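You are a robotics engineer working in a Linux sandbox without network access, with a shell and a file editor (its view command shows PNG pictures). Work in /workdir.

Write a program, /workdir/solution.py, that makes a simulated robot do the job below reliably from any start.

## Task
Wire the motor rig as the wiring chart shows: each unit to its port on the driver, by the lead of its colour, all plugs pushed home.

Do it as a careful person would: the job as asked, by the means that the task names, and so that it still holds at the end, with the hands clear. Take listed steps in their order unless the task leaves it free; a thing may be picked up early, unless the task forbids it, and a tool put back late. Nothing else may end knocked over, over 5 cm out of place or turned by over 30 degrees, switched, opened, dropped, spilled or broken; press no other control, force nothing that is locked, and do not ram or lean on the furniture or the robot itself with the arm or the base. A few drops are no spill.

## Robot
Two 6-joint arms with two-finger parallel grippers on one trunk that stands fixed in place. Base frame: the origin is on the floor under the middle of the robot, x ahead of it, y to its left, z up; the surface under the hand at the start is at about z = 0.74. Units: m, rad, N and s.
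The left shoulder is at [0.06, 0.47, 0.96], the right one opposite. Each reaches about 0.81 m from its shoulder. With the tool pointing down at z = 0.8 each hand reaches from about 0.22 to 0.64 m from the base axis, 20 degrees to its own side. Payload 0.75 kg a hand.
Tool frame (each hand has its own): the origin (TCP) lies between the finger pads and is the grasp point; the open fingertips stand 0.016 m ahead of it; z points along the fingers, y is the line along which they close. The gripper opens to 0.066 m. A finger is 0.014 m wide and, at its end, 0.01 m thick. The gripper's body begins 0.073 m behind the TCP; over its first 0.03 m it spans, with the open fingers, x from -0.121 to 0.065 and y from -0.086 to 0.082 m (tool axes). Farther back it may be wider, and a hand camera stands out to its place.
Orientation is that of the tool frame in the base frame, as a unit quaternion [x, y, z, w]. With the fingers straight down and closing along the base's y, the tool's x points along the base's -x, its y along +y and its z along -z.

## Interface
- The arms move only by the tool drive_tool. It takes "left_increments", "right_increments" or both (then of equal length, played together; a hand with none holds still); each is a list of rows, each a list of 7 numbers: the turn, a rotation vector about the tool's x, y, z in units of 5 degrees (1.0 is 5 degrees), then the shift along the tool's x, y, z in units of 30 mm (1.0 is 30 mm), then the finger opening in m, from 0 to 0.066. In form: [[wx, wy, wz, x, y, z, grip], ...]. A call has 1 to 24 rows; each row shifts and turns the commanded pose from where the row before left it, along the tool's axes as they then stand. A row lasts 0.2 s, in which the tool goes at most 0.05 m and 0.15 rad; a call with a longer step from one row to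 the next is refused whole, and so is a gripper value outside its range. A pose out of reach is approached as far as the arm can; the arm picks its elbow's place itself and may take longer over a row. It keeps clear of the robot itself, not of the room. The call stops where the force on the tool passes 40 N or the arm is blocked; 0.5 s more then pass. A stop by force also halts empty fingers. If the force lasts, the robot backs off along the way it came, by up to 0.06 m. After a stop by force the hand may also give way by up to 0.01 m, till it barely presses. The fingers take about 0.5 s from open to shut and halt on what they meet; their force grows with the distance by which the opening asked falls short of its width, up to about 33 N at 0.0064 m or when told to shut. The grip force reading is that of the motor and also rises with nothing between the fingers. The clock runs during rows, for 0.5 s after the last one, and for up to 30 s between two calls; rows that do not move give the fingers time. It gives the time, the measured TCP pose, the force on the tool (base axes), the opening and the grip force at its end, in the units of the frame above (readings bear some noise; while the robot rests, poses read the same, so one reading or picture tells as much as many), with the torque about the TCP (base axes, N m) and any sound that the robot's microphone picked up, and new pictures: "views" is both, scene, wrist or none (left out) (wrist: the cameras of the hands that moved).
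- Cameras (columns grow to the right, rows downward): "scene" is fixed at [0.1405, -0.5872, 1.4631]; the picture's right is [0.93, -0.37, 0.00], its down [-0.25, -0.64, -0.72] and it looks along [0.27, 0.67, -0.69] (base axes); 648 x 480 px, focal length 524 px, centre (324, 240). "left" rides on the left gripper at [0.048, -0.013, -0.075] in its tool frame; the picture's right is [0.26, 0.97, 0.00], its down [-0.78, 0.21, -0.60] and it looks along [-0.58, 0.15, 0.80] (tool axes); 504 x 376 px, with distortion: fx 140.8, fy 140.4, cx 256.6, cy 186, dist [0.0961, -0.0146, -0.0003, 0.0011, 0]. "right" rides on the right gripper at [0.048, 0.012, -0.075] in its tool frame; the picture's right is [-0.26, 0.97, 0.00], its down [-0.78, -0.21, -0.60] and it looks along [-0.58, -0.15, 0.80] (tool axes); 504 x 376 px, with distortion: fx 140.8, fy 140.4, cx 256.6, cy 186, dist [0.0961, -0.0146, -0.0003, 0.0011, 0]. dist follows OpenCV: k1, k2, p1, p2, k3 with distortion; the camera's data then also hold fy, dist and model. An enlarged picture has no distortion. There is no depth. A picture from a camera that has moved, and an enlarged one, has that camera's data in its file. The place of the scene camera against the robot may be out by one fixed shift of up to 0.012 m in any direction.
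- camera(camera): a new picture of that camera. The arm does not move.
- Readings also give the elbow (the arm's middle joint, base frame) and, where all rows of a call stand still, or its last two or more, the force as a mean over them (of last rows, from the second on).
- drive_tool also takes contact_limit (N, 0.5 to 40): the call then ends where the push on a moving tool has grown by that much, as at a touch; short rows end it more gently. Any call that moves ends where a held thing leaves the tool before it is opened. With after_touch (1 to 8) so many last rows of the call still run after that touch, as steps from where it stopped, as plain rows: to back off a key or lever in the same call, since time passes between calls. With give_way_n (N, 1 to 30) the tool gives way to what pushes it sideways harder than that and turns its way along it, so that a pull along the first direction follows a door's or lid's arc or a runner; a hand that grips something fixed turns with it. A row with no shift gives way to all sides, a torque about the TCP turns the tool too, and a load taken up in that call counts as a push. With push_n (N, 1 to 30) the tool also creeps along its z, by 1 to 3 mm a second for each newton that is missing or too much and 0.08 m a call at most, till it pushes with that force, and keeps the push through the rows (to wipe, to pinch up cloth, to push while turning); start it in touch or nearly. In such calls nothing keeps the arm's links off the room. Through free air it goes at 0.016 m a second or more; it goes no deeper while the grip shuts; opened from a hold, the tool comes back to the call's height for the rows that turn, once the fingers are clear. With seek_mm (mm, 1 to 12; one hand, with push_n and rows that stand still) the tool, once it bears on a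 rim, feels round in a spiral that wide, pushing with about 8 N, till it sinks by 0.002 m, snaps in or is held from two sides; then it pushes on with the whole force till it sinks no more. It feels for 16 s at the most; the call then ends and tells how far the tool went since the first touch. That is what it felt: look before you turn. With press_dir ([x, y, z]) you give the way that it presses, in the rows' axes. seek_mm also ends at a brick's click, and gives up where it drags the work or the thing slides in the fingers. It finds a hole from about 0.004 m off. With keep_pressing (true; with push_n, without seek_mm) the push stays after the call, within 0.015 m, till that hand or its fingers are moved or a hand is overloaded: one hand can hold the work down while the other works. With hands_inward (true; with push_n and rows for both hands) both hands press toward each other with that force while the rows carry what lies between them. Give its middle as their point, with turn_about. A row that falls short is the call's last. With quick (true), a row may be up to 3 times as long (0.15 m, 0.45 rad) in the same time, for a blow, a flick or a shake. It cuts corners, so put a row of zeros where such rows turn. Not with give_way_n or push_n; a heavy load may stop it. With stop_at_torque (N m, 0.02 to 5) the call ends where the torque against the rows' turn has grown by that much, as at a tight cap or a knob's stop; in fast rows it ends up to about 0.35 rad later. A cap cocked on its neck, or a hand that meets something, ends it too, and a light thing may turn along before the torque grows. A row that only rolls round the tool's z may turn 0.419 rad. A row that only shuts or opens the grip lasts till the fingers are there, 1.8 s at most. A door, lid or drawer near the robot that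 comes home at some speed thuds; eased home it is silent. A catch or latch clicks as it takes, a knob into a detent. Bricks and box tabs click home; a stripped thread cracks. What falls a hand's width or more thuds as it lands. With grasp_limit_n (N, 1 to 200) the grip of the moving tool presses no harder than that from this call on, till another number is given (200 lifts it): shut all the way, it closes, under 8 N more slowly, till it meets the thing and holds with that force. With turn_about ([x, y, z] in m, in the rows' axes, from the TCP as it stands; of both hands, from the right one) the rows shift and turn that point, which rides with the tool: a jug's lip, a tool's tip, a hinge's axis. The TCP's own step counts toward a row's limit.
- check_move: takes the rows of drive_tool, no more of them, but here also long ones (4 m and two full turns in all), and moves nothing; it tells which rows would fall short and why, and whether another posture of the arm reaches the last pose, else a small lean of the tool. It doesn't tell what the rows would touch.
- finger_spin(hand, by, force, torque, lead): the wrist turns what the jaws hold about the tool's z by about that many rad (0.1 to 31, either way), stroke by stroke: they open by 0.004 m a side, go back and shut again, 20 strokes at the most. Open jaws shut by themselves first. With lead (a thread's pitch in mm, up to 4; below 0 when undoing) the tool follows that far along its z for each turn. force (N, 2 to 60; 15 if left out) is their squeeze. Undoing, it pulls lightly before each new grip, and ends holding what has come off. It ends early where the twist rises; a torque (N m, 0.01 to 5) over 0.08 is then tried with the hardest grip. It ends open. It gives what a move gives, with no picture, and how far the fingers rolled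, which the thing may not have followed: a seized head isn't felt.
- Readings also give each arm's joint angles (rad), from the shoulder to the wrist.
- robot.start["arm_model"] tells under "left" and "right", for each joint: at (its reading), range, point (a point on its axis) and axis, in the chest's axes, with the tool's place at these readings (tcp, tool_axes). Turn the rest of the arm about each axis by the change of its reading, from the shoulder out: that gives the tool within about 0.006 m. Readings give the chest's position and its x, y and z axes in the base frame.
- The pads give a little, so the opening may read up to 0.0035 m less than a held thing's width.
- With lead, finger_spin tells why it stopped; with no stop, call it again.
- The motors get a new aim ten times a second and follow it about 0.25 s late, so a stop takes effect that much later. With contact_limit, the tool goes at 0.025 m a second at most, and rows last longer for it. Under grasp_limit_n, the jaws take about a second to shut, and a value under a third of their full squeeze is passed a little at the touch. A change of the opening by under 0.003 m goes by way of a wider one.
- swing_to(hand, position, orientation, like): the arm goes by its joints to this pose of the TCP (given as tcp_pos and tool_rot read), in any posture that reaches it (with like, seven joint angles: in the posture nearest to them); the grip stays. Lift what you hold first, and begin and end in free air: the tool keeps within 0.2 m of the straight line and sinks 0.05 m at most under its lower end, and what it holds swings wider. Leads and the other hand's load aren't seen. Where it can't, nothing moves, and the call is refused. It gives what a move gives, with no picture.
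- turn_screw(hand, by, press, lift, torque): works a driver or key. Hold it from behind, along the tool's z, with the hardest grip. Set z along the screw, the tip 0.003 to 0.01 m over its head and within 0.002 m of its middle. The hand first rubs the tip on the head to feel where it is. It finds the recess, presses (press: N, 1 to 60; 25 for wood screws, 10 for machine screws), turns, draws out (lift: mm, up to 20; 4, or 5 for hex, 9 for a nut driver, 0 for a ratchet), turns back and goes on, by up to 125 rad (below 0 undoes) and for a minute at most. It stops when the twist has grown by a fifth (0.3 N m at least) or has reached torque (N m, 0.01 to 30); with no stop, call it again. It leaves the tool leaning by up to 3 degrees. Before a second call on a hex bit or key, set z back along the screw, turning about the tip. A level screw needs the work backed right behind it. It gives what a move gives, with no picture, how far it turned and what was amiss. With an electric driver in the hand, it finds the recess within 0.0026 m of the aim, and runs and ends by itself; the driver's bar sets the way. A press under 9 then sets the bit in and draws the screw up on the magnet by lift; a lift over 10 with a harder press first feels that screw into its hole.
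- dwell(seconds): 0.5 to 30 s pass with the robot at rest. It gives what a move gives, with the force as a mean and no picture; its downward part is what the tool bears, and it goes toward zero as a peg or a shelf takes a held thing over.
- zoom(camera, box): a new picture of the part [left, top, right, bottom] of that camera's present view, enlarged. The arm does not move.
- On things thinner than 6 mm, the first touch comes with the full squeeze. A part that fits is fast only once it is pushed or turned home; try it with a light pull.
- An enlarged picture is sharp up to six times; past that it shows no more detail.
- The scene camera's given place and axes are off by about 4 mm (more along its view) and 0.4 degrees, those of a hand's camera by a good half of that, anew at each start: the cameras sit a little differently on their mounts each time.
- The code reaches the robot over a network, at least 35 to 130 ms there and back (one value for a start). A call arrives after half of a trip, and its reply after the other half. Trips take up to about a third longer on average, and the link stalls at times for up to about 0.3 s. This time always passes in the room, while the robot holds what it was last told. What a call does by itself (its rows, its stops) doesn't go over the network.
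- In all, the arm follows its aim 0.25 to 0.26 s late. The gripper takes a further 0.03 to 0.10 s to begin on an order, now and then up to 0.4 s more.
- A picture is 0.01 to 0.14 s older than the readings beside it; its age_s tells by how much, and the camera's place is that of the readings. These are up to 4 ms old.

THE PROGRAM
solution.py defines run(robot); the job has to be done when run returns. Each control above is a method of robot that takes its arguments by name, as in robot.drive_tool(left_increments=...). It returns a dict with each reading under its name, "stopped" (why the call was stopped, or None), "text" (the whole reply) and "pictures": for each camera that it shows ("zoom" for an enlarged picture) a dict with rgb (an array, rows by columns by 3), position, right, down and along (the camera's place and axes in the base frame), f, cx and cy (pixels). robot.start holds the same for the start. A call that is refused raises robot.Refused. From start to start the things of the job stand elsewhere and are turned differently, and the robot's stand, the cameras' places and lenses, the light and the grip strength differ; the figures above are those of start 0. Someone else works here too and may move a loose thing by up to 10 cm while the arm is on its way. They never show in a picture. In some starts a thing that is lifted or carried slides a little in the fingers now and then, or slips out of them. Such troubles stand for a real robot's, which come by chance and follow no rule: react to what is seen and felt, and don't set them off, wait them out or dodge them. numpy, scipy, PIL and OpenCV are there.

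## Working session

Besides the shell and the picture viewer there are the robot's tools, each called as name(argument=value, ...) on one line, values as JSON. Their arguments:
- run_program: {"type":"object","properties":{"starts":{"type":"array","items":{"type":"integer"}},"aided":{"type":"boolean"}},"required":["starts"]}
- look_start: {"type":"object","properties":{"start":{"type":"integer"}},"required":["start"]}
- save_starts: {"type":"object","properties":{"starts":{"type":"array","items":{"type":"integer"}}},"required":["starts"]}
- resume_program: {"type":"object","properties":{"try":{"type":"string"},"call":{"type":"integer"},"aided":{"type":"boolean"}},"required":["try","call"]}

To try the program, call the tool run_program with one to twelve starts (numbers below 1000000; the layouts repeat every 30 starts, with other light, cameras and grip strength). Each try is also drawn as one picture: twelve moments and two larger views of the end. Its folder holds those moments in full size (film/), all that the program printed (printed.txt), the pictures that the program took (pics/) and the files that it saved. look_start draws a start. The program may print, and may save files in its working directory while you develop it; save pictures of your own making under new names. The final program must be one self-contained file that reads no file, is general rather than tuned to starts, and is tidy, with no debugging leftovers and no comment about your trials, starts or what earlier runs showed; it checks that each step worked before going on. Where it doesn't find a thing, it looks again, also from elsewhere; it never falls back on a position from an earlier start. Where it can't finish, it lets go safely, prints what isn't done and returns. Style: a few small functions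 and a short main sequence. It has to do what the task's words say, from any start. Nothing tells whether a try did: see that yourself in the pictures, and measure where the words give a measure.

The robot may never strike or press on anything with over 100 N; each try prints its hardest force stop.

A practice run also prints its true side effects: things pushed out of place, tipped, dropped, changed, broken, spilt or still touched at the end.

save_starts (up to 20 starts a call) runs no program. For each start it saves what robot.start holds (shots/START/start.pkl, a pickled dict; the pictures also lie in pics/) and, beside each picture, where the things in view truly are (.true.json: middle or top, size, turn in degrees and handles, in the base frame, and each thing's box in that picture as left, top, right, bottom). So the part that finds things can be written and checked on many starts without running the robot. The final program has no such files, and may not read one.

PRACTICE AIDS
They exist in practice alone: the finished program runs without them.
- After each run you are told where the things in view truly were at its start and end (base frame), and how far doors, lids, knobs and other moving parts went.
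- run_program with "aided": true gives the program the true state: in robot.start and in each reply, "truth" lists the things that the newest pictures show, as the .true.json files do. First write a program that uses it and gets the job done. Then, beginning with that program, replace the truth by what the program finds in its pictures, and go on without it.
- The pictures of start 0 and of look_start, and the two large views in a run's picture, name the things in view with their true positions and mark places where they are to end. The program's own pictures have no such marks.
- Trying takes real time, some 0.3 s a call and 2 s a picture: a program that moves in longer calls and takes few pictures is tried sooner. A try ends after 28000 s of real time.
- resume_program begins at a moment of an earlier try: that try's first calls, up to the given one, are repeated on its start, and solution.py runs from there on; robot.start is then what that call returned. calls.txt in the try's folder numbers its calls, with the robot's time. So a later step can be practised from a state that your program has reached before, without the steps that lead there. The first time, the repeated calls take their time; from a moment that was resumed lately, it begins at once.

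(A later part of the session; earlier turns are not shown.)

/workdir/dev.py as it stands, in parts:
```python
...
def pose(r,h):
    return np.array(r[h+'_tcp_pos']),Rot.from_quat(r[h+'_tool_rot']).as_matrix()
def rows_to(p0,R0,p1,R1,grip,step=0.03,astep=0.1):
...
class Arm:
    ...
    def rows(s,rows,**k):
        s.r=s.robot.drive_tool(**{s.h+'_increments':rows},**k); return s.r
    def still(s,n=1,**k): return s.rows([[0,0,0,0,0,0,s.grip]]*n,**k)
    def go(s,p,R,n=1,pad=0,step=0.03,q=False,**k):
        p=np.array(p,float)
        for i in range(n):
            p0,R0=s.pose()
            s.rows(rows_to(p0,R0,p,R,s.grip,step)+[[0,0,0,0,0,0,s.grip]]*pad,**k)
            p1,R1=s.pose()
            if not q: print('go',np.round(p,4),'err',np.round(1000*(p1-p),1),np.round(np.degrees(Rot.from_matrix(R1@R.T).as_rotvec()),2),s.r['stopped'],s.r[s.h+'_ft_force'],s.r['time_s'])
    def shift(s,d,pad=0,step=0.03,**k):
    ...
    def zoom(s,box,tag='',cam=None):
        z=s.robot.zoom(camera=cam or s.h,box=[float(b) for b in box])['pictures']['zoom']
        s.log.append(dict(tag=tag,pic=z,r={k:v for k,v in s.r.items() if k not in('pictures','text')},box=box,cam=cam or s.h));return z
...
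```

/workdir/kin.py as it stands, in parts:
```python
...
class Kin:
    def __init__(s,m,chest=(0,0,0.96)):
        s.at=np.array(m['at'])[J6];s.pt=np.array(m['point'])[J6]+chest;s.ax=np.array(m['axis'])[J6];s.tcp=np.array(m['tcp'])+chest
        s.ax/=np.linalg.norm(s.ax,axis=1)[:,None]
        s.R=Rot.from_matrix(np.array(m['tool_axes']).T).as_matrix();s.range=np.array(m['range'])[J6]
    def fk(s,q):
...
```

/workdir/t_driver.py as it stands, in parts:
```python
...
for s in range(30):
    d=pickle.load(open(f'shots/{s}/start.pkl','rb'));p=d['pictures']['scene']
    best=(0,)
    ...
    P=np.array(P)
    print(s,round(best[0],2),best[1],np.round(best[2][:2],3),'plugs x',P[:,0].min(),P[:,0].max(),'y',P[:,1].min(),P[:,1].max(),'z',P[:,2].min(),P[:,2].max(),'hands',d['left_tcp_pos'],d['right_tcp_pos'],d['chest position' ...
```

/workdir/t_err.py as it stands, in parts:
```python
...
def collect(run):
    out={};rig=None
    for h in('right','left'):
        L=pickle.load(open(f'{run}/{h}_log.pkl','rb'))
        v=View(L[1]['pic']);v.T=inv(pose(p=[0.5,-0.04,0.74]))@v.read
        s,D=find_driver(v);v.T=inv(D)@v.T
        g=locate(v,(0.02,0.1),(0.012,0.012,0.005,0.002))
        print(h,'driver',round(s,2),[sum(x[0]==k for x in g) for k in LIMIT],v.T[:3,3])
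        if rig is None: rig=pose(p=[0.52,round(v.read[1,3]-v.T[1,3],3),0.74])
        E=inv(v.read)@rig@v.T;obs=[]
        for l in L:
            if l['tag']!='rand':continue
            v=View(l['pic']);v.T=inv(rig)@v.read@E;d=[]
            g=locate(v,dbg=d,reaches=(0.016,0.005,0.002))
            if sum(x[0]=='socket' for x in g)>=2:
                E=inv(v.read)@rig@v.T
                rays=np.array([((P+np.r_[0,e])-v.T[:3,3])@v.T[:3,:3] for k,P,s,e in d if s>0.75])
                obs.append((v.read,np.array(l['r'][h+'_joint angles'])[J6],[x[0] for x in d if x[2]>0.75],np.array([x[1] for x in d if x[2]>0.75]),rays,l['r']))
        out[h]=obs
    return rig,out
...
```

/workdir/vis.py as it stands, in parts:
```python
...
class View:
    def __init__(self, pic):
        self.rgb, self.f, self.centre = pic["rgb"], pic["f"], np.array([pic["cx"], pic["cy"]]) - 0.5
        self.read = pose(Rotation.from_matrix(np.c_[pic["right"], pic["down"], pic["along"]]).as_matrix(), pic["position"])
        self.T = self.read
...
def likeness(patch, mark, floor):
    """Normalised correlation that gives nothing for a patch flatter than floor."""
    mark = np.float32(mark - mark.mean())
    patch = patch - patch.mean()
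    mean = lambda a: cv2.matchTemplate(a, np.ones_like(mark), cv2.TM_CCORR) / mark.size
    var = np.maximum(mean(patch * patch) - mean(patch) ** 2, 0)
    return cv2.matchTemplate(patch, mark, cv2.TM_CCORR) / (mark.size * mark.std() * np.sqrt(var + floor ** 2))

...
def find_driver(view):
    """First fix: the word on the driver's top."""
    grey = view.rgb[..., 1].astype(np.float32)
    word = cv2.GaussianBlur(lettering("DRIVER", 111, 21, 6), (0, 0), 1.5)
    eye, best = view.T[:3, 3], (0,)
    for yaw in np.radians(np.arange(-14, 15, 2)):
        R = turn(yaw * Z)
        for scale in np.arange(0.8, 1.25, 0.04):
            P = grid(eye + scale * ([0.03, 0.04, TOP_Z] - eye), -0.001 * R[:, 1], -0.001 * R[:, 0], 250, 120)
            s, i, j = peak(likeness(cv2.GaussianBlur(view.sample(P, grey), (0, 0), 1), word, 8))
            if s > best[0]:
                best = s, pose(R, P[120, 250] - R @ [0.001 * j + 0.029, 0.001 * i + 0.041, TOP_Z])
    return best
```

```bash
cd /workdir
cat > core.py <<'E'
import numpy as np, cv2
from functools import lru_cache
from scipy.optimize import least_squares
from scipy.spatial.transform import Rotation

SOCKET_Z, PLATE_Z, TOP_Z, LABEL_Z = 0.044, 0.012, 0.072, 0.0625
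FACE = {"BATTERY": (0.31, 0.3090, 0.0496, 0.0082), "BASE": (0.24, 0.2392, 0.0420, 0.0110),
        "ELBOW": (0.17, 0.1692, 0.0494, 0.0100), "1": (0.10, 0.1000, 0.0040, 0.0130),
        "2": (0.06, 0.06, 0.0090, 0.0130), "3": (0.02, 0.02, 0.0090, 0.0130),
        "4": (-0.02, -0.02, 0.0096, 0.0130), "5": (-0.06, -0.06, 0.0090, 0.0130),
        "6": (-0.10, -0.10, 0.0090, 0.0130), "WRIST": (-0.17, -0.17, 0.0496, 0.0106),
        "GRIP": (-0.24, -0.24, 0.0420, 0.0116), "LAMP": (-0.31, -0.31, 0.0420, 0.0102)}
X, Y, Z = np.eye(3)
DEG = np.pi / 180
inv, norm = np.linalg.inv, np.linalg.norm
LOG = []
def log(*a): LOG.append(' '.join(str(x) for x in a))
def mm(v): return np.round(1000 * np.asarray(v), 1).tolist()
def dg(v): return np.round(np.degrees(v), 2).tolist()

# ---------------------------------------------------------------- geometry
def pose(R=np.eye(3), p=(0, 0, 0)):
    T = np.eye(4)
    T[:3, :3], T[:3, 3] = R, p
    return T

def turn(v):
    return cv2.Rodrigues(np.asarray(v, float))[0]

def nudge(T, d):
    return pose(turn(d[3:]) @ T[:3, :3], T[:3, 3] + d[:3])

def shifted(T, d):
    return pose(T[:3, :3], T[:3, 3] + d)

def offset(A, B):
    return np.r_[B[:3, 3] - A[:3, 3], Rotation.from_matrix(B[:3, :3] @ A[:3, :3].T).as_rotvec()]

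def carry(T, P):
    return P @ T[:3, :3].T + T[:3, 3]

def unit(v):
    return v / norm(v, axis=-1, keepdims=True)

def leaning(tilt, yaw=0.0):
    """Tool orientation with the fingers tilted forward from straight down."""
    return turn(yaw * Z) @ turn((np.pi - tilt) * Y)

def grid(centre, right, down, nx, ny):
    return centre + np.arange(-nx, nx + 1)[:, None] * right + np.arange(-ny, ny + 1)[:, None, None] * down

# ---------------------------------------------------------------- pictures
def camera_pose(pic):
    axes = np.c_[pic["right"], pic["down"], pic["along"]]
    return pose(Rotation.from_matrix(axes).as_matrix(), pic["position"])

class View:
    def __init__(self, pic, q, T):
        self.rgb, self.f, self.centre = pic["rgb"], pic["f"], np.array([pic["cx"], pic["cy"]]) - 0.5
        self.q, self.T = q, T
    def project(self, P):
        Q = (P - self.T[:3, 3]) @ self.T[:3, :3]
        return Q[..., :2] / np.maximum(Q[..., 2:], 1e-4) * self.f + self.centre
    def sample(self, P, image=None):
        uv = np.clip(self.project(P), -9, 9999).astype(np.float32)
        return cv2.remap(self.rgb if image is None else image, uv, None, cv2.INTER_LINEAR)
    def sees(self, P, margin=4):
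        uv = self.project(P)
        return np.all((uv > margin) & (uv < np.array(self.rgb.shape[1::-1]) - margin), axis=-1)

@lru_cache(None)
def lettering(text, w, h, pad):
    im = np.zeros((200, 160 * len(text)), np.uint8)
    cv2.putText(im, text, (20, 160), cv2.FONT_HERSHEY_SIMPLEX, 5, 255, 22)
    x, y, a, b = cv2.boundingRect(im)
    n = [2 * round(s / 2 + pad) + 1 for s in (w, h)]
    M = np.array([[4 * w / a, 0, 2 * n[0] - 0.5 - 4 * w / a * (x + a / 2 - 0.5)], [0, 4 * h / b, 2 * n[1] - 0.5 - 4 * h / b * (y + b / 2 - 0.5)]])
    return cv2.resize(cv2.warpAffine(im, M, (4 * n[0], 4 * n[1])), n, interpolation=cv2.INTER_AREA).astype(np.float32)

def blur(image, sigma):
    return cv2.GaussianBlur(np.float32(image), (0, 0), sigma)

def likeness(patch, mark, floor):
    """Normalised correlation that gives nothing for a patch flatter than floor."""
    mark = np.float32(mark - mark.mean())
    patch = patch - patch.mean()
    mean = lambda a: cv2.matchTemplate(a, np.ones_like(mark), cv2.TM_CCORR) / mark.size
    var = np.maximum(mean(patch * patch) - mean(patch) ** 2, 0)
    return cv2.matchTemplate(patch, mark, cv2.TM_CCORR) / (mark.size * mark.std() * np.sqrt(var + floor ** 2))

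def peak(score):
    j, i = np.unravel_index(np.argmax(score), score.shape)
    def sub(line, k):
        if not 0 < k < len(line) - 1: return 0.0
        a, b, c = line[k - 1:k + 2]
        return 0.5 * (a - c) / min(a - 2 * b + c, -1e-9)
    return score[j, i], i + sub(score[j], i) - score.shape[1] // 2, j + sub(score[:, i], j) - score.shape[0] // 2

PX = 0.0004
def face_marks():
    r = np.hypot(*np.mgrid[-15:16, -15:16]) * PX
    ring = np.exp(-((r - 0.0037) / 0.0004) ** 2)
    edge = np.repeat(np.sign(np.arange(-6.0, 7))[:, None], 31, 1)
    for name, (y, label_y, w, h) in FACE.items():
        yield "socket", np.array([0, y, SOCKET_Z]), ring - (0.45 * (r < 0.0034) if len(name) > 1 else 0)
        yield "label", np.array([0, label_y, LABEL_Z]), lettering(name, w / PX, h / PX, 5)
        for dy in (-0.011, 0.011):
            yield "edge", np.array([0, y + dy, PLATE_Z]), edge

LIMIT = {"socket": 0.65, "label": 0.75, "edge": 0.85}
def match_marks(view, reach):
    red, _, blue = cv2.split(np.log(view.rgb.astype(np.float32) + 8))
    n = int(reach / PX)
    maps = []
    for kind, P, mark in face_marks():
        h, w = np.array(mark.shape) // 2
        if not view.sees(grid(P, w * PX * Y, h * PX * Z, 1, 1)).all():
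            continue
        grain = 0.001 / norm(view.project(P + 0.001 * np.array([Y, Z])) - view.project(P), axis=1).min()
        if grain > (0.0011 if kind == "socket" else 0.0025):
            continue
        patch = blur(view.sample(grid(P, -PX * Y, -PX * Z, w + n, h + n), red - blue if kind == "edge" else red), 0.8)
        score = likeness(patch, blur(mark, np.hypot(0.8, 0.6 * grain / PX)), 0.02 if kind == "socket" else 0.05)
        maps.append((kind, P, grain, score))
    if not maps:
        return []
    votes = sum(np.maximum(cv2.dilate(s, np.ones((7, 7))) - 0.5, 0) * (0.3 if kind == "edge" else 1) for kind, _, _, s in maps)
    _, i0, j0 = peak(blur(votes, 2))
    down, across = np.mgrid[-n:n + 1, -n:n + 1]
    found = []
    for kind, P, grain, score in maps:
        astray = np.maximum(np.hypot(down - j0, (across - i0) * (kind != "edge")) * PX - 0.002, 0)
        score = score - 15 * astray
        s, i, j = peak(score[:, n:n + 1] if kind == "edge" else score)
        if s > LIMIT[kind] and max(abs(i), abs(j)) < n - 0.5:
            sigma = 0.3 * grain + (0.0001 if kind == "socket" else 0.0004)
            ray = (P - i * PX * Y - j * PX * Z - view.T[:3, 3]) @ view.T[:3, :3]
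            found.append((kind, P, ray, [(kind != "edge") / sigma, 1 / sigma], s))
    return found

def find_driver(view):
    """First fix: the word on the driver's top."""
    grey = view.rgb[..., 1].astype(np.float32)
    word = blur(lettering("DRIVER", 111, 21, 6), 1.5)
    eye, best = view.T[:3, 3], (0,)
    for yaw in np.arange(-14, 15, 2) * DEG:
        R = turn(yaw * Z)
        for scale in np.arange(0.8, 1.25, 0.04):
            P = grid(eye + scale * ([0.03, 0.04, TOP_Z] - eye), -0.001 * R[:, 1], -0.001 * R[:, 0], 250, 120)
            s, i, j = peak(likeness(blur(view.sample(P, grey), 1), word, 8))
            if s > best[0]:
                best = s, pose(R, P[120, 250] - R @ [0.001 * j + 0.029, 0.001 * i + 0.041, TOP_Z])
    return best

# ---------------------------------------------------------------- arms
JOINTS = [0, 1, 3, 4, 5, 6]
class Hand:
    def __init__(self, robot, name):
        self.robot, self.name, self.side = robot, name, 1 if name == "left" else -1
        start = robot.start
        model, chest = start["arm_model"][name], np.array(start["chest position"])
        self.at, self.limits, points, axes = (np.array(model[k])[JOINTS] for k in ("at", "range", "point", "axis"))
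        self.points, self.axes = points + chest, unit(axes)
        self.zero = pose(Rotation.from_matrix(np.array(model["tool_axes"]).T).as_matrix(), model["tcp"] + chest)
        self.lens = start["pictures"][name]
        self.take(start)
        self.aim, self.grip = self.read, 0.066
        self.mount = inv(self.read) @ camera_pose(self.lens)
        self.sag = np.array([0, -7, 0, 0, 0, 0]) * 1e-3
        self.drag = np.array([3.5, 20, 8, 3, 4, 3]) * 1e-3
        # joint offsets, camera mount, rig
        self.fix = np.r_[np.zeros(12), 0.5, -0.04, 0.74, 0]
        self.doubt = np.diag(np.r_[np.array([0.6, 0.6, 0.8, 2.5, 2.5, 2.5]) * DEG, [0.002] * 3, [0.3 * DEG] * 3, 0.2, 0.2, 0.003, 1 * DEG] ** 2)
        self.seen_at = self.q
        self.views = []

    def chain(self, q):
        T, points, axes = np.eye(4), [], []
        for point, axis, angle in zip(self.points, self.axes, q - self.at):
            points.append(carry(T, point))
            axes.append(T[:3, :3] @ axis)
            R = turn(axis * angle)
            T = T @ pose(R, point - R @ point)
        T = T @ self.zero
        return T, np.vstack([np.cross(axes, T[:3, 3] - points).T, np.transpose(axes)])

    def solve(self, T, q):
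        for _ in range(40):
            now, J = self.chain(q)
            miss = offset(now, T)
            if norm(miss) < 1e-6:
                return q
            step = J.T @ np.linalg.solve(J @ J.T + 1e-6 * np.eye(6), miss)
            q = q + step / max(1, np.abs(step).max() / 0.3)
        return None

    def take(self, reply):
        self.reply = reply
        get = lambda key: np.array(reply[f"{self.name}_{key}"])
        self.read = pose(Rotation.from_quat(get("tool_rot")).as_matrix(), get("tcp_pos"))
        self.q = self.solve(self.read, get("joint angles")[JOINTS])
        self.opening, self.force = float(get("opening")), get("ft_force")

    def rig(self, fix):
        return pose(turn(fix[15] * Z), fix[12:15])

    def tool(self, q=None, fix=None):
        fix = self.fix if fix is None else fix
        return inv(self.rig(fix)) @ self.chain((self.q if q is None else q) + fix[:6])[0]

    def eye(self, q=None, fix=None):
        fix = self.fix if fix is None else fix
        return self.tool(q, fix) @ nudge(self.mount, fix[6:12])

    def joints_for(self, T, q=None):
        q = self.solve(self.rig(self.fix) @ T, (self.q if q is None else q) + self.fix[:6])
        return None if q is None else q - self.fix[:6]

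    def send(self, aims, rest=1, **options):
        rows = []
        for aim in aims:
            step = offset(np.eye(4), inv(self.aim) @ aim)
            rows.append([*(step[3:] / (5 * DEG)), *(step[:3] / 0.03), self.grip])
            self.aim = aim
        rows = np.array(rows + [[0] * 6 + [self.grip]] * rest, float).tolist()
        for k in range(0, len(rows), 24):
            self.take(self.robot.drive_tool(**{self.name + "_increments": rows[k:k + 24]}, **options))
            if self.reply["stopped"]:
                log("STOPPED", self.reply["stopped"], self.force)
                break

    def step_to(self, T, pace=0.024, learn=True, rest=1):
        here = self.tool()
        way = offset(here, T)
        n = int(max(norm(way[:3]) / pace, norm(way[3:]) / 0.07)) + 1
        q, lead = self.q, self.solve(self.aim, self.q) - self.q
        aims = []
        for k in range(1, n + 1):
            q_next = self.joints_for(nudge(here, way * k / n), q)
            drive = np.where(np.abs(q_next - q) * n > 0.001, np.sign(q_next - q), 0)
            lead = np.where(drive, self.sag + drive * self.drag, self.sag + np.clip(lead - self.sag, -0.7 * self.drag, 0.7 * self.drag))
            q = q_next
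            aims.append(self.chain(q + lead)[0])
        self.send(aims, rest)
        short = q - self.q
        if learn:
            self.sag += 0.6 * np.clip(short, -0.01, 0.01) * np.abs(drive)
        e = offset(self.tool(), T)
        log('  step', mm(way[:3]), 'left', mm(e[:3]), dg(e[3:]), 'short', mm(short), drive.astype(int).tolist(), 'sag', mm(self.sag), 'F', self.force.tolist())

    def go(self, T, within=0.004, point=np.zeros(3), tries=5, **k):
        for _ in range(tries):
            self.step_to(T, **k)
            if norm(carry(self.tool(), point) - carry(T, point)) < within:
                return True
        return False

    def fingers(self, opening):
        self.grip = opening
        self.send([], 2)

    def look(self, points=None, box=(0, 0, 504, 376), tag=''):
        if points is not None:
            Q = carry(inv(self.eye()), np.array(points))
            xy = np.clip(Q[:, :2] / np.maximum(Q[:, 2:], 1e-3), -1.7, 1.7)
            r2, (k1, k2) = np.minimum((xy ** 2).sum(1, keepdims=True), 3), self.lens["dist"][:2]
            uv = xy * (1 + k1 * r2 + k2 * r2 ** 2) * self.lens["f"] + [self.lens["cx"], self.lens["cy"]]
            size = self.lens["rgb"].shape[1::-1]
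            box = np.r_[np.clip(uv.min(0), 0, np.array(size) - 40), np.clip(uv.max(0), 40, size)]
        pic = self.robot.zoom(camera=self.name, box=[float(b) for b in box])["pictures"]["zoom"]
        q = self.solve(camera_pose(pic) @ inv(self.mount), self.q)
        view = View(pic, q, self.eye(q))
        view.tag, view.hand, view.opening, view.tool, view.time = tag, self.name, self.opening, self.tool(q), self.reply['time_s']
        self.views.append(view)
        return view

    def register(self, view, reaches=(0.008, 0.003), least=2):
        moved = np.minimum(np.abs(view.q - self.seen_at).max() / 0.5, 1)
        doubt = self.doubt + np.diag(np.r_[(0.1 + moved) * (np.array([0.06, 0.06, 0.06, 0.25, 0.25, 0.25]) * DEG) ** 2, np.zeros(10)])
        root, step = np.linalg.cholesky(doubt), np.zeros(16)
        T0 = view.T
        for reach in reaches:
            marks = match_marks(view, reach)
            if sum(m[0] != "edge" for m in marks) < least:
                view.T = self.eye(view.q)
                log('  register: too few', len(marks))
                return []
            P, rays, weights = (np.array([m[k] for m in marks]) for k in (1, 2, 3))
            def misses(step):
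                T = self.eye(view.q, self.fix + root @ step)
                D = rays @ T[:3, :3].T
                return (T[:3, 3] - D * T[0, 3] / D[:, :1] - P)[:, 1:] * weights
            soft = max(1.5, reach / 0.002)
            for k in range(8):
                miss = misses(step).ravel()
                J = np.array([misses(step + 1e-4 * e).ravel() - miss for e in np.eye(16)]).T / 1e-4
                trust = 1 / (1 + (miss / (soft * max(1, 4 - k))) ** 2)
                H = J.T @ (J * trust[:, None]) + np.eye(16)
                step = step - np.linalg.solve(H, J.T @ (trust * miss) + step)
            view.T = self.eye(view.q, self.fix + root @ step)
        good = [m for m, miss in zip(marks, misses(step)) if np.abs(miss).max() < 3]
        view.marks = [(m[0], m[1], m[4], e / np.maximum(m[3], 1)) for m, e in zip(marks, misses(step))]
        if sum(m[0] != "edge" for m in good) < least:
            view.T = self.eye(view.q)
            log('  register: too few good', len(good))
            return []
        self.fix, self.doubt, self.seen_at = self.fix + root @ step, root @ inv(H) @ root.T, view.q
        e = offset(view.tool, self.tool(view.q)); view.tool = self.tool(view.q)
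        log('  register', [sum(m[0] == k for m in good) for k in LIMIT], len(marks), 'moved tool', mm(e[:3]), dg(e[3:]), 'chi', round(norm(step), 1))
        return good

def find_rig(hand):
    hand.go(pose(leaning(45 * DEG), [-0.15, 0.04 + 0.08 * hand.side, 0.24]), 0.02, rest=3)
    view = hand.look(box=(40, 0, 464, 250), tag='rig')
    score, D = find_driver(view)
    seen = inv(D) @ view.T
    # keep the line of sight to the word, and the table's level
    word = np.array([0.029, 0.041, TOP_Z])
    ray = carry(D, word) - view.T[:3, 3]
    hand.fix[12:14] += (view.T[:3, 3] + ray * (TOP_Z - view.T[2, 3]) / ray[2] - word)[:2]
    view.T = seen
    good = hand.register(view, (0.012, 0.012, 0.005, 0.002), 5)
    log('rig', hand.name, round(score, 2), hand.fix[12:], dg(hand.fix[:6]))
    return bool(good)
E
cat > devrun.py <<'E'
import pickle, traceback, core
def wrap(main):
    def run(robot):
        hands=[]
        try: main(robot,hands)
        except Exception: 
            core.log(traceback.format_exc()); print(traceback.format_exc()[-700:])
        finally:
            open('log.txt','w').write('\n'.join(core.LOG)+'\n')
            pickle.dump([v for h in hands for v in h.views],open('views.pkl','wb'))
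    return run
E
cat > solution.py <<'E'
import sys; sys.path.insert(0,'/workdir')
from core import *
from devrun import wrap
@wrap
def run(robot,hands):
    L,R=Hand(robot,'left'),Hand(robot,'right');hands+=[L,R]
    truth=[t for t in robot.start['truth'] if t['name']=='orange plug']
    L.go(pose(leaning(0),[-0.2,0.4,0.3]),0.03)
    find_rig(R)
    for y,tilt,z in((-0.05,30,0.10),(-0.25,30,0.12)):
        R.go(pose(leaning(tilt*DEG),[-0.07,y,z]),0.01,rest=3)
        R.register(R.look(box=(90,20,420,240)))
    log(R.fix[12:],dg(R.fix[:6]),mm(R.fix[6:9]))
    t=truth[0];c=carry(inv(R.rig(R.fix)),np.array(t['centre']));yaw=(t['yaw']+90)*DEG
    tilt=25*DEG;Rg=leaning(tilt,yaw);ax=turn(yaw*Z)@X
    grip=np.array([0,0,0.011])
    G=pose(Rg,c-0.002*ax-Rg@grip)
    R.fingers(0.03)
    R.go(shifted(G,0.06*Z),0.003,rest=2)
    R.register(R.look(box=(90,0,420,240),tag='hover'))
    R.look([c+[a,b,0] for a in(-.04,.04) for b in (-.04,.04)],tag='hover')
    R.go(shifted(G,0.02*Z),0.001,rest=2)
    R.look([c+[a,b,0] for a in(-.04,.04) for b in (-.03,.03)],tag='hover')
    R.step_to(shifted(G,-0.000*Z),learn=False,pace=0.008)
    R.step_to(shifted(G,-0.004*Z),learn=False,pace=0.008)
    R.step_to(shifted(G,-0.008*Z),learn=False,pace=0.008)
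    R.look(box=(200,80,310,190),tag='down')
    R.fingers(0.0);log('opening',R.opening,R.reply['right_grasp_force'])
    R.look(box=(200,80,310,190),tag='shut')
    R.step_to(shifted(G,0.06*Z),learn=False)
    log('opening',R.opening)
    R.look(box=(200,80,310,190),tag='up')
    S=np.array([0,-0.17,SOCKET_Z])
    Rg=leaning(tilt)
    R.go(pose(Rg,S+[-0.036,0,0.028]-Rg@grip),0.002,rest=2)
    R.register(R.look(box=(110,30,400,240),tag='view'))
    R.look(box=(200,80,310,190),tag='view')
    R.go(pose(Rg,S+[-0.036,0,0.0]-Rg@grip),0.0007,rest=2)
    R.register(R.look(box=(110,30,400,240),tag='level'))
    R.look(box=(200,80,310,190),tag='level')
    r=robot.camera(camera='scene');log([t for t in r['truth'] if t['name']=='orange plug'],R.fix[12:])
E
```

```text
(no output)
```

run_program(starts=[0], aided=true)

```text
start 0: the program ran to its end; ended at 46 s after 40 calls; force stops 1, the hardest at 45 N; side effects: rig orange lead a is still touched; picture: runs/009_start0/film.png
truly, at the start (base frame, m): red lead middle [0.305, 0.22, 0.744]; red plug middle [0.416, 0.227, 0.746], turned -97.0 degrees; red plug middle [0.41, 0.183, 0.746], turned -98.0 degrees; yellow lead middle [0.313, 0.02, 0.743]; yellow plug middle [0.423, 0.003, 0.746], turned -110.0 degrees; yellow plug middle [0.408, -0.038, 0.746], turned -110.0 degrees; blue lead middle [0.359, 0.267, 0.743]; blue plug middle [0.446, 0.337, 0.746], turned -63.0 degrees; blue plug middle [0.466, 0.298, 0.746], turned -63.0 degrees; orange lead middle [0.281, -0.262, 0.743]; orange plug middle [0.381, -0.212, 0.746], turned -75.0 degrees; orange plug middle [0.392, -0.255, 0.746], turned -75.0 degrees; white lead middle [0.339, 0.133, 0.743]; white plug middle [0.449, 0.123, 0.746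], turned -106.0 degrees; white plug middle [0.437, 0.081, 0.746], turned -106.0 degrees; green lead middle [0.232, -0.102, 0.742]
truly, at the end (base frame, m): red lead middle [0.305, 0.22, 0.744]; red plug middle [0.416, 0.227, 0.746], turned -97.0 degrees; red plug middle [0.41, 0.183, 0.746], turned -98.0 degrees; yellow lead middle [0.313, 0.02, 0.743]; yellow plug middle [0.423, 0.003, 0.746], turned -110.0 degrees; yellow plug middle [0.408, -0.038, 0.746], turned -110.0 degrees; blue lead middle [0.359, 0.267, 0.743]; blue plug middle [0.446, 0.337, 0.746], turned -63.0 degrees; blue plug middle [0.466, 0.298, 0.746], turned -63.0 degrees; orange lead middle [0.351, -0.16, 0.75]; orange plug middle [0.475, -0.156, 0.771], turned -90.0 degrees; orange plug middle [0.404, -0.265, 0.746], turned -135.0 degrees; white lead middle [0.339, 0.133, 0.743]; white plug middle [0.449, 0.123, 0.746], turned -106.0 degrees; white plug middle [0.437, 0.081, 0.746], turned -106.0 degrees; green lead middle [0.232, -0.102, 0.742]
```

```bash
cd /workdir && cat > sv.py <<'E'
import sys,pickle,cv2,numpy as np,glob
sys.path.insert(0,'/workdir')
import core
def last(s=''): return sorted(glob.glob('/workdir/runs/*'+s))[-1]
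def sheet(ims,cols=3,name='a',scale=1):
    ims=[cv2.resize(i,None,fx=scale,fy=scale,interpolation=cv2.INTER_AREA) for i in ims]
    ims+=[np.zeros_like(ims[0])]*(-len(ims)%cols)
    cv2.imwrite(f'/workdir/v/{name}.png',np.vstack([np.hstack(ims[i:i+cols]) for i in range(0,len(ims),cols)])[...,::-1])
def show(v,k=''):
    im=np.ascontiguousarray(np.clip(v.rgb[::-1,::-1]*1.3,0,255).astype(np.uint8))
    cv2.putText(im,f'{k} {v.hand} {v.tag} {v.time}',(3,14),0,0.5,(0,255,255));return im
if __name__=='__main__':
    V=pickle.load(open(sys.argv[1]+'/views.pkl','rb'))
    idx=eval(sys.argv[2]) if len(sys.argv)>2 else range(len(V))
    sheet([show(V[i],i) for i in idx],int(sys.argv[3]) if len(sys.argv)>3 else 3,scale=float(sys.argv[4]) if len(sys.argv)>4 else 1)
E
D=$(ls -d runs/* | tail -1); cat $D/log.txt | cut -c1-220; python3 sv.py $D "range(3,12)"
```

```text
  step [-42.5, 120.7, -29.9] left [1.1, -0.7, -3.7] [0.34, 0.8, -0.34] short [0.4, 15.3, -1.1, 0.4, 1.0, -5.7] [-1, -1, 1, 0, -1, -1] sag [0.2, -1.0, -0.7, 0.0, 0.6, -3.4] F [3.3, -2.5, 1.8]
  step [67.6, -12.8, -97.2] left [0.1, -1.4, 0.6] [-0.02, -0.23, -0.26] short [0.4, -2.6, 3.8, -5.0, 3.0, 6.5] [1, 1, 1, -1, -1, 1] sag [0.2, -8.6, 2.3, -3.0, 1.8, 3.9] F [0.5, -0.4, 1.5]
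  register [0, 10, 15] 25 moved tool [-17.9, -49.4, 10.6] [0.44, 2.06, 2.69] chi 3.3
rig right 0.95 [ 0.51173898  0.01377772  0.73600176 -0.00934002] [0.19, -0.93, -0.97, 3.2, -0.41, -3.89]
  step [98.0, 38.0, -150.0] left [0.9, -0.6, -0.0] [-0.07, -0.28, 0.14] short [-0.8, -1.0, 3.7, -7.0, -4.2, 2.1] [-1, 1, -1, 1, 1, -1] sag [-0.2, -9.1, 4.5, -7.2, -0.7, 5.2] F [-3.5, -6.2, 2.2]
  register: too few 0
  step [0.9, -200.6, 20.0] left [1.4, -0.3, -1.0] [-0.5, 0.03, -0.2] short [0.5, 7.4, -8.0, -4.2, 9.6, 2.6] [-1, -1, 1, -1, -1, -1] sag [0.1, -4.7, -0.3, -9.7, 5.1, 6.7] F [3.8, 2.8, -1.1]
  register: too few 0
[ 0.51173898  0.01377772  0.73600176 -0.00934002] [0.19, -0.93, -0.97, 3.2, -0.41, -3.89] [-1.2, 0.0, -1.3]
  step [-64.0, 22.3, -41.2] left [1.9, -0.6, -0.1] [-0.21, -0.17, 0.08] short [-2.9, 2.8, -3.5, -6.3, 1.6, -0.0] [1, 1, 1, 1, -1, -1] sag [-1.7, -3.0, -2.4, -13.5, 6.1, 6.7] F [0.5, 0.4, 1.5]
  register: too few 0
  step [1.9, -0.6, -40.1] left [1.3, 0.3, 1.3] [0.23, -0.02, -0.12] short [-3.2, -2.4, -2.3, 10.4, -1.3, -10.5] [-1, 1, 0, -1, -1, 1] sag [-3.6, -4.4, -2.4, -7.5, 5.3, 0.7] F [0.8, 0.2, 3.4]
  step [1.3, 0.3, 1.3] left [-0.4, -1.9, -1.9] [-0.36, 0.18, -0.26] short [-1.0, 4.0, 1.1, -1.6, 3.9, 3.5] [-1, -1, -1, 1, -1, -1] sag [-4.2, -2.0, -1.8, -8.4, 7.6, 2.8] F [-1.0, -1.0, -3.0]
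  step [-0.4, -1.9, -1.9] left [0.7, 1.2, 2.2] [0.38, -0.27, 0.38] short [-1.0, -5.8, 1.7, -5.3, -6.3, -0.5] [-1, 1, 1, -1, 1, 1] sag [-4.8, -5.5, -0.8, -11.6, 3.8, 2.5] F [-0.1, 0.8, 1.5]
  step [0.7, 1.2, 2.2] left [0.5, 0.6, -1.0] [-0.01, 0.08, -0.17] short [0.4, 4.7, -4.1, 2.6, 1.1, 0.8] [-1, -1, 1, -1, -1, 0] sag [-4.6, -2.7, -3.3, -10.1, 4.5, 2.5] F [2.0, 2.9, -4.0]
  step [0.5, 0.6, -1.0] left [-1.0, 0.3, 0.5] [0.0, 0.17, 0.31] short [0.5, -3.0, 1.5, 16.2, -1.3, -20.1] [0, 1, -1, 1, 1, 0] sag [-4.6, -4.6, -2.3, -4.1, 3.7, 2.5] F [-2.3, -3.0, 2.1]
  step [-1.0, 0.3, -19.5] left [-3.7, -1.9, -10.5] [-0.82, 0.99, 0.91] short [-0.9, 26.1, 0.8, -10.8, -11.3, -2.8] [0, 1, -1, -1, -1, 1] sag [-4.6, -4.6, -2.3, -4.1, 3.7, 2.5] F [-15.0, -10.0, 25.7]
  step [-3.7, -1.9, -14.5] left [-5.8, -3.9, -14.9] [-1.49, 1.6, 1.15] short [-1.3, 35.8, 0.3, 9.6, -10.0, -28.3] [0, 1, 0, -1, -1, 1] sag [-4.6, -4.6, -2.3, -4.1, 3.7, 2.5] F [-19.1, -11.5, 29.9]
STOPPED stopped in row 4 (right hand): the force on the tool passed its limit at 45 N (the readings are from after the stop); the commanded pose is now the measured one [ 0.3 -0.8  3. ]
  step [-5.8, -3.9, -18.9] left [-7.9, -5.3, -19.3] [-1.7, 1.97, 0.87] short [0.1, 46.0, 3.0, -8.4, -11.4, -3.0] [-1, 1, -1, -1, -1, 1] sag [-4.6, -4.6, -2.3, -4.1, 3.7, 2.5] F [0.3, -0.8, 3.0]
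opening 0.0107 32.9
  step [-7.6, -5.1, 48.8] left [-1.9, -2.6, -24.0] [-1.78, 2.12, 0.95] short [-8.1, 65.4, -7.0, 8.5, -20.4, -25.7] [1, -1, -1, 1, 1, -1] sag [-4.6, -4.6, -2.3, -4.1, 3.7, 2.5] F [-0.4, -1.6, -3.9]
opening 0.0107
  step [92.5, 56.1, -22.0] left [-1.5, 1.0, -22.4] [-1.6, 1.48, 1.33] short [1.3, 52.3, -14.2, 4.2, -8.2, -23.5] [-1, 1, -1, 1, 1, 1] sag [-3.8, 1.4, -8.3, -1.6, -1.2, -3.5] F [-4.5, -3.5, 0.9]
  step [-1.5, 1.0, -22.4] left [-3.4, -1.4, -21.9] [-1.45, 1.61, 0.65] short [0.7, 44.7, -3.0, 3.5, -8.2, -10.6] [1, 1, -1, 1, -1, -1] sag [-3.4, 7.4, -10.1, 0.5, -6.1, -9.5] F [-3.6, -2.3, 1.0]
  step [-3.4, -1.4, -21.9] left [-3.4, -2.1, -19.4] [-1.45, 1.5, 0.66] short [0.3, 38.2, -0.9, 3.6, -5.3, -12.6] [0, 1, -1, 1, -1, -1] sag [-3.4, 13.4, -10.7, 2.6, -9.3, -15.5] F [-3.8, -2.9, 1.7]
  step [-3.4, -2.1, -19.4] left [-3.4, -3.9, -17.8] [-1.59, 1.52, 0.29] short [-1.0, 33.8, 0.7, 2.7, 1.5, -9.1] [0, 1, 0, 1, -1, -1] sag [-3.4, 19.4, -10.7, 4.3, -8.4, -21.0] F [-2.4, -2.8, 1.5]
  step [-3.4, -3.9, -17.8] left [-3.3, -2.9, -16.0] [-1.33, 1.28, 0.11] short [0.6, 30.7, 0.6, -0.2, 0.5, -1.6] [-1, 1, 0, 1, 1, -1] sag [-3.0, 25.4, -10.7, 4.2, -8.1, -21.9] F [-1.4, -0.9, 1.4]
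  register: too few 0
  step [-3.3, -2.9, -44.0] left [-1.8, -1.6, -12.6] [-0.87, 0.77, 0.12] short [0.6, 27.2, -3.6, -4.2, -3.0, 2.7] [0, 1, 1, -1, -1, 1] sag [-3.0, 31.4, -12.9, 1.7, -10.0, -20.2] F [0.0, -0.5, 2.1]
  step [-1.8, -1.6, -12.6] left [-2.4, -2.4, -10.3] [-0.86, 0.77, 0.12] short [0.2, 19.8, 1.0, -1.9, -0.8, -0.4] [0, 1, -1, -1, -1, 1] sag [-3.0, 37.4, -12.3, 0.5, -10.5, -20.5] F [-3.9, -3.6, 1.4]
  step [-2.4, -2.4, -10.3] left [-2.4, -1.8, -7.5] [-0.59, 0.66, -0.04] short [0.6, 13.5, 1.6, 1.1, 0.5, 0.6] [0, 1, 0, -1, 0, 0] sag [-3.0, 43.4, -12.3, 1.1, -10.5, -20.5] F [-3.3, -2.1, 1.2]
  step [-2.4, -1.8, -7.5] left [0.0, 0.3, -2.6] [-0.3, 0.29, 0.27] short [-0.2, 7.7, -5.9, 5.2, 2.8, -10.3] [0, 1, 1, 1, 0, 0] sag [-3.0, 48.0, -15.8, 4.2, -10.5, -20.5] F [-0.1, -0.3, 0.7]
  step [0.0, 0.3, -2.6] left [-0.3, -0.2, -2.2] [-0.07, -0.08, 0.18] short [0.5, 3.4, 3.3, -7.1, -6.3, 4.8] [0, 1, -1, 1, 1, -1] sag [-3.0, 50.1, -13.8, -0.0, -14.2, -17.6] F [-2.7, -3.2, 1.0]
  register: too few 0
[{'name': 'orange plug', 'centre': [0.475, -0.156, 0.771], 'size': [0.012, 0.012, 0.048], 'yaw': -90.0, 'tilt': 91, 'foot_top_z': [0.764, 0.779]}, {'name': 'orange plug', 'centre': [0.404, -0.265, 0.746], 'size': [0.012,
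```

View /workdir/v/a.png

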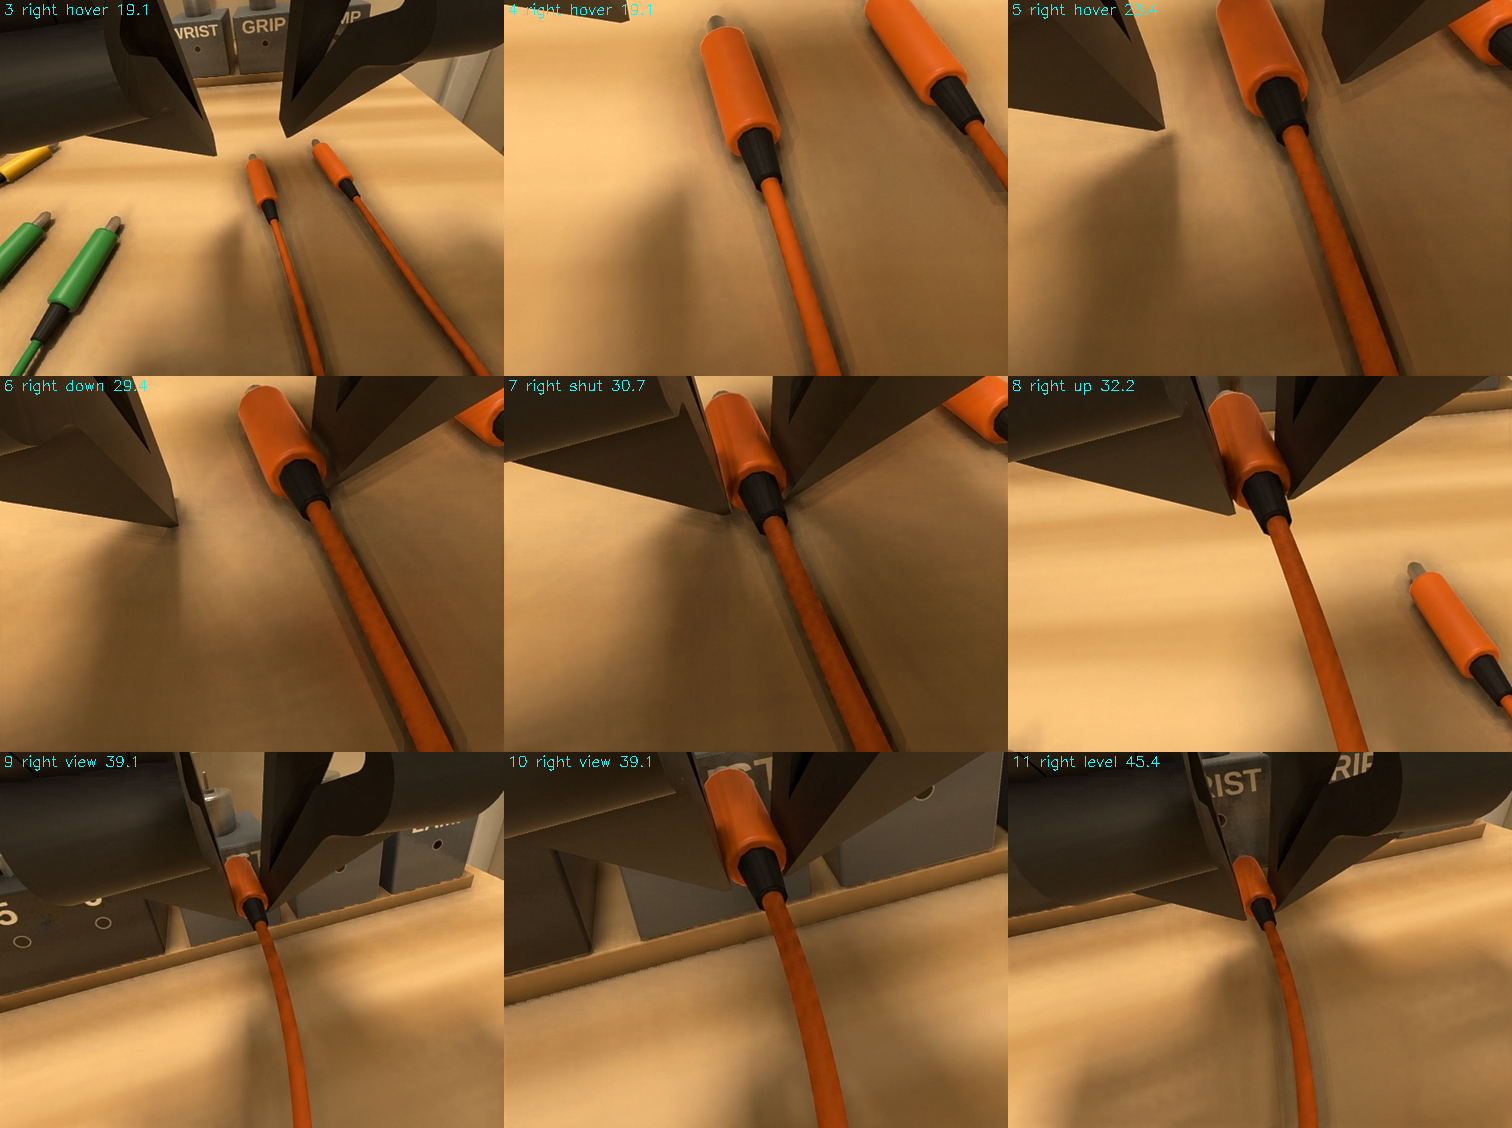

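```bash
cd /workdir && cat > t_reg.py <<'E'
from sv import *
from core import *
class Rb: start=pickle.load(open('shots/0/start.pkl','rb'))
V=pickle.load(open('runs/009_start0/views.pkl','rb'))
h=Hand(Rb,'right')
v=V[0]
print([(m[0][0],m[1][1].round(2).item(),round(float(m[2]),2),mm(m[3])) for m in v.marks if m[0]!='edge'])
print([mm(m[3])[1] for m in v.marks if m[0]=='edge'])
ims=[]
for v in V[:3]:
    im=v.sample(grid(np.array([0,0,0.04]),-0.0005*Y,-0.0005*Z,750,100));im=np.clip(im*1.6,0,255).astype(np.uint8)
    for kind,P,_ in face_marks(): cv2.circle(im,(int(750-P[1]/0.0005),int(100+(0.04-P[2])/0.0005)),2,(0,255,0),-1)
    ims.append(im);print(v.T[:3,3],v.q)
sheet(ims,1)
E
python3 t_reg.py
```

```text
[('l', 0.17, 0.92, [0.0, -0.2]), ('l', 0.1, 0.76, [0.4, -0.3]), ('l', 0.06, 0.94, [-0.2, -0.2]), ('l', 0.02, 0.9, [0.1, -0.6]), ('l', -0.02, 0.88, [-0.6, -0.5]), ('l', -0.06, 0.93, [0.2, -0.4]), ('l', -0.1, 0.96, [0.2, -0.3]), ('l', -0.17, 0.88, [-0.1, -0.4]), ('l', -0.24, 0.88, [0.1, -0.5]), ('l', -0.31, 0.87, [-0.2, -0.5])]
[-0.6, -0.4, 0.1, -0.2, 1.3, 0.9, 1.3, 1.2, 0.9, 1.3, -0.2, 0.3, 0.0, 0.3, 0.0]
[-0.25458339 -0.07986192  0.27564204] [ 1.20502737  0.27892112  1.6688536  -0.85837684  1.05098668  1.59599056]
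[-0.14919366 -0.03673375  0.14437608] [ 0.99372374  0.76721625  1.28076938 -0.61468977  0.92037555  1.37873014]
[-0.15035086 -0.23782714  0.16472617] [ 0.69622233  0.29972596  2.04030464 -0.75200572  0.5305537   1.33395679]
```

View /workdir/v/a.png

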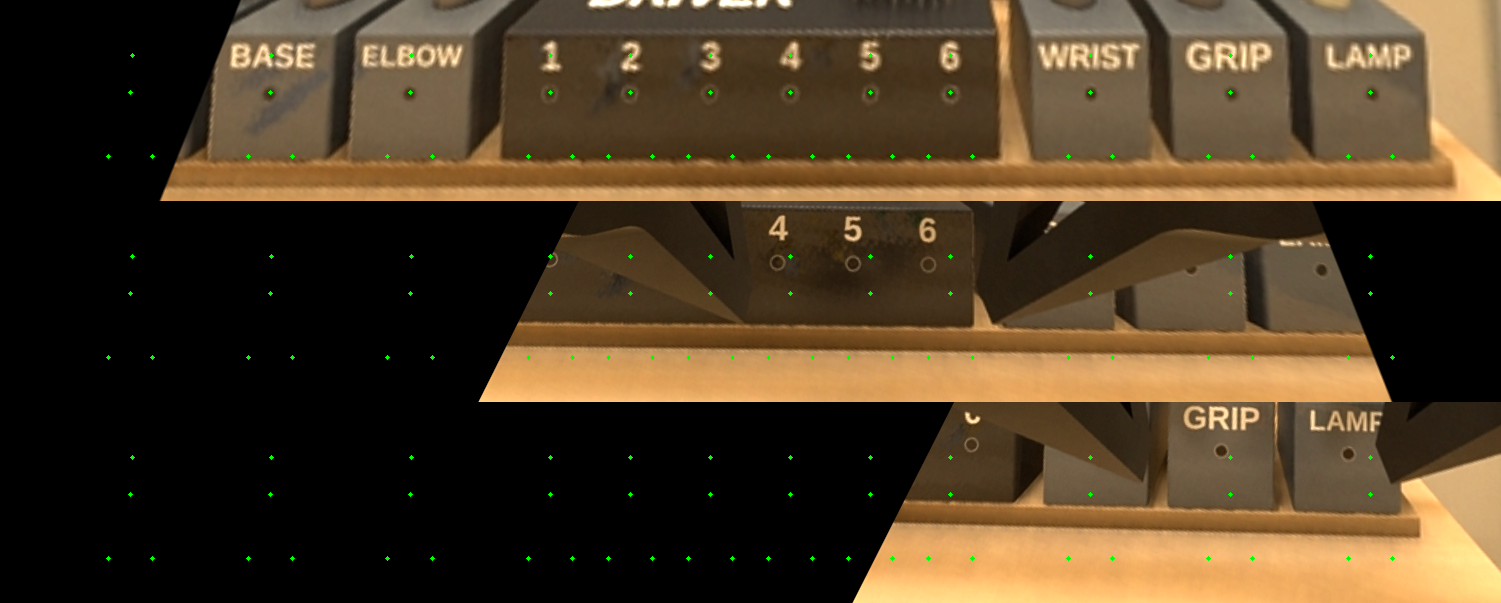

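```bash
cd /workdir && python3 - <<'E'
s=open('core.py').read()
s=s.replace('''    red, _, blue = cv2.split(np.log(view.rgb.astype(np.float32) + 8))
''','''    red, _, blue = cv2.split(view.rgb.astype(np.float32) + 8)
''')
s=s.replace('''        patch = blur(view.sample(grid(P, -PX * Y, -PX * Z, w + n, h + n), red - blue if kind == "edge" else red), 0.8)
        score = likeness(patch, blur(mark, np.hypot(0.8, 0.6 * grain / PX)), 0.02 if kind == "socket" else 0.05)
''','''        area = grid(P, -PX * Y, -PX * Z, w + n, h + n)
        mark = blur(mark, np.hypot(0.8, 0.6 * grain / PX))
        score = likeness(blur(view.sample(area, red), 0.8), mark, 1.5 if kind == "socket" else 3)
        if kind == "edge":  # the plate's upper edge, not its lower one, leads from grey to brown
            score *= likeness(blur(view.sample(area, np.log(red / blue)), 0.8), mark, 0.03) > 0.5
''')
s=s.replace('''            sigma = 0.3 * grain + (0.0001 if kind == "socket" else 0.0004)''','''            sigma = {"socket": 0.25, "label": 0.5, "edge": 1.0}[kind] * (grain + 0.0004)''')
s=s.replace('''        for reach in reaches:
            marks''','''        if reaches is None:
            P = np.array([0, view.T[1, 3], SOCKET_Z])
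            spread = norm([carry(self.eye(view.q, self.fix + d) @ inv(view.T), P) - P for d in root.T])
            reach = np.clip(3 * spread, 0.005, 0.018)
            reaches = [reach] + [r for r in (0.006, 0.0025) if r < 0.7 * reach]
        for reach in reaches:
            marks''').replace('reaches=(0.008, 0.003), least=2','reaches=None, least=2').replace("len(marks), 'moved tool'","len(marks), mm(reaches[0]), 'moved tool'")
s=s.replace('''                log("STOPPED", self.reply["stopped"], self.force)
''','''                log("STOPPED", self.reply["stopped"], self.force)
                self.aim = self.read
''')
s=s.replace("        view.marks = [(m[0], m[1], m[4], e / np.maximum(m[3], 1)) for m, e in zip(marks, misses(step))]","        view.marks = [(m[0], m[1], m[4], e / np.maximum(m[3], 1), m[2], m[3]) for m, e in zip(marks, misses(step))]")
open('core.py','w').write(s)
E
cat > solution.py <<'E'
import sys; sys.path.insert(0,'/workdir')
from core import *
from devrun import wrap
import pickle
@wrap
def run(robot,hands):
    pickle.dump(robot.start,open('start.pkl','wb'))
    L,R=Hand(robot,'left'),Hand(robot,'right');hands+=[L,R]
    rng=np.random.default_rng(1)
    L.go(pose(leaning(0),[-0.22,0.4,0.3]),0.03)
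    for H in (R,L):
        find_rig(H);c=0.02-H.fix[13]*1
        c=-H.fix[13]
        for x,y,tilt,z in((-0.12,0.07,45,0.16),(-0.09,0.06,30,0.15),(-0.06,0.05,25,0.13),(-0.05,0.05,40,0.10),(-0.05,0.11,30,0.11),(-0.07,0.15,45,0.11),(-0.04,0.19,25,0.11),(-0.10,0.22,25,0.16),(-0.05,0.26,35,0.10),(-0.06,0.3,20,0.14),(-0.13,0.2,30,0.15),(-0.15,0.1,25,0.17)):
            H.go(pose(leaning(tilt*DEG,rng.normal(0,0.08)),[x,c+H.side*y,z]),0.01,rest=3)
            for b in((70,20,290,184),(220,20,440,184)): H.register(H.look(box=b,tag='cal'))
        log(H.fix[12:],dg(H.fix[:6]),mm(H.fix[6:9]),dg(H.fix[9:12]))
        H.go(pose(leaning(0),[-0.22,c+0.38*H.side,0.3]),0.03)
E
```

```text
(no output)
```

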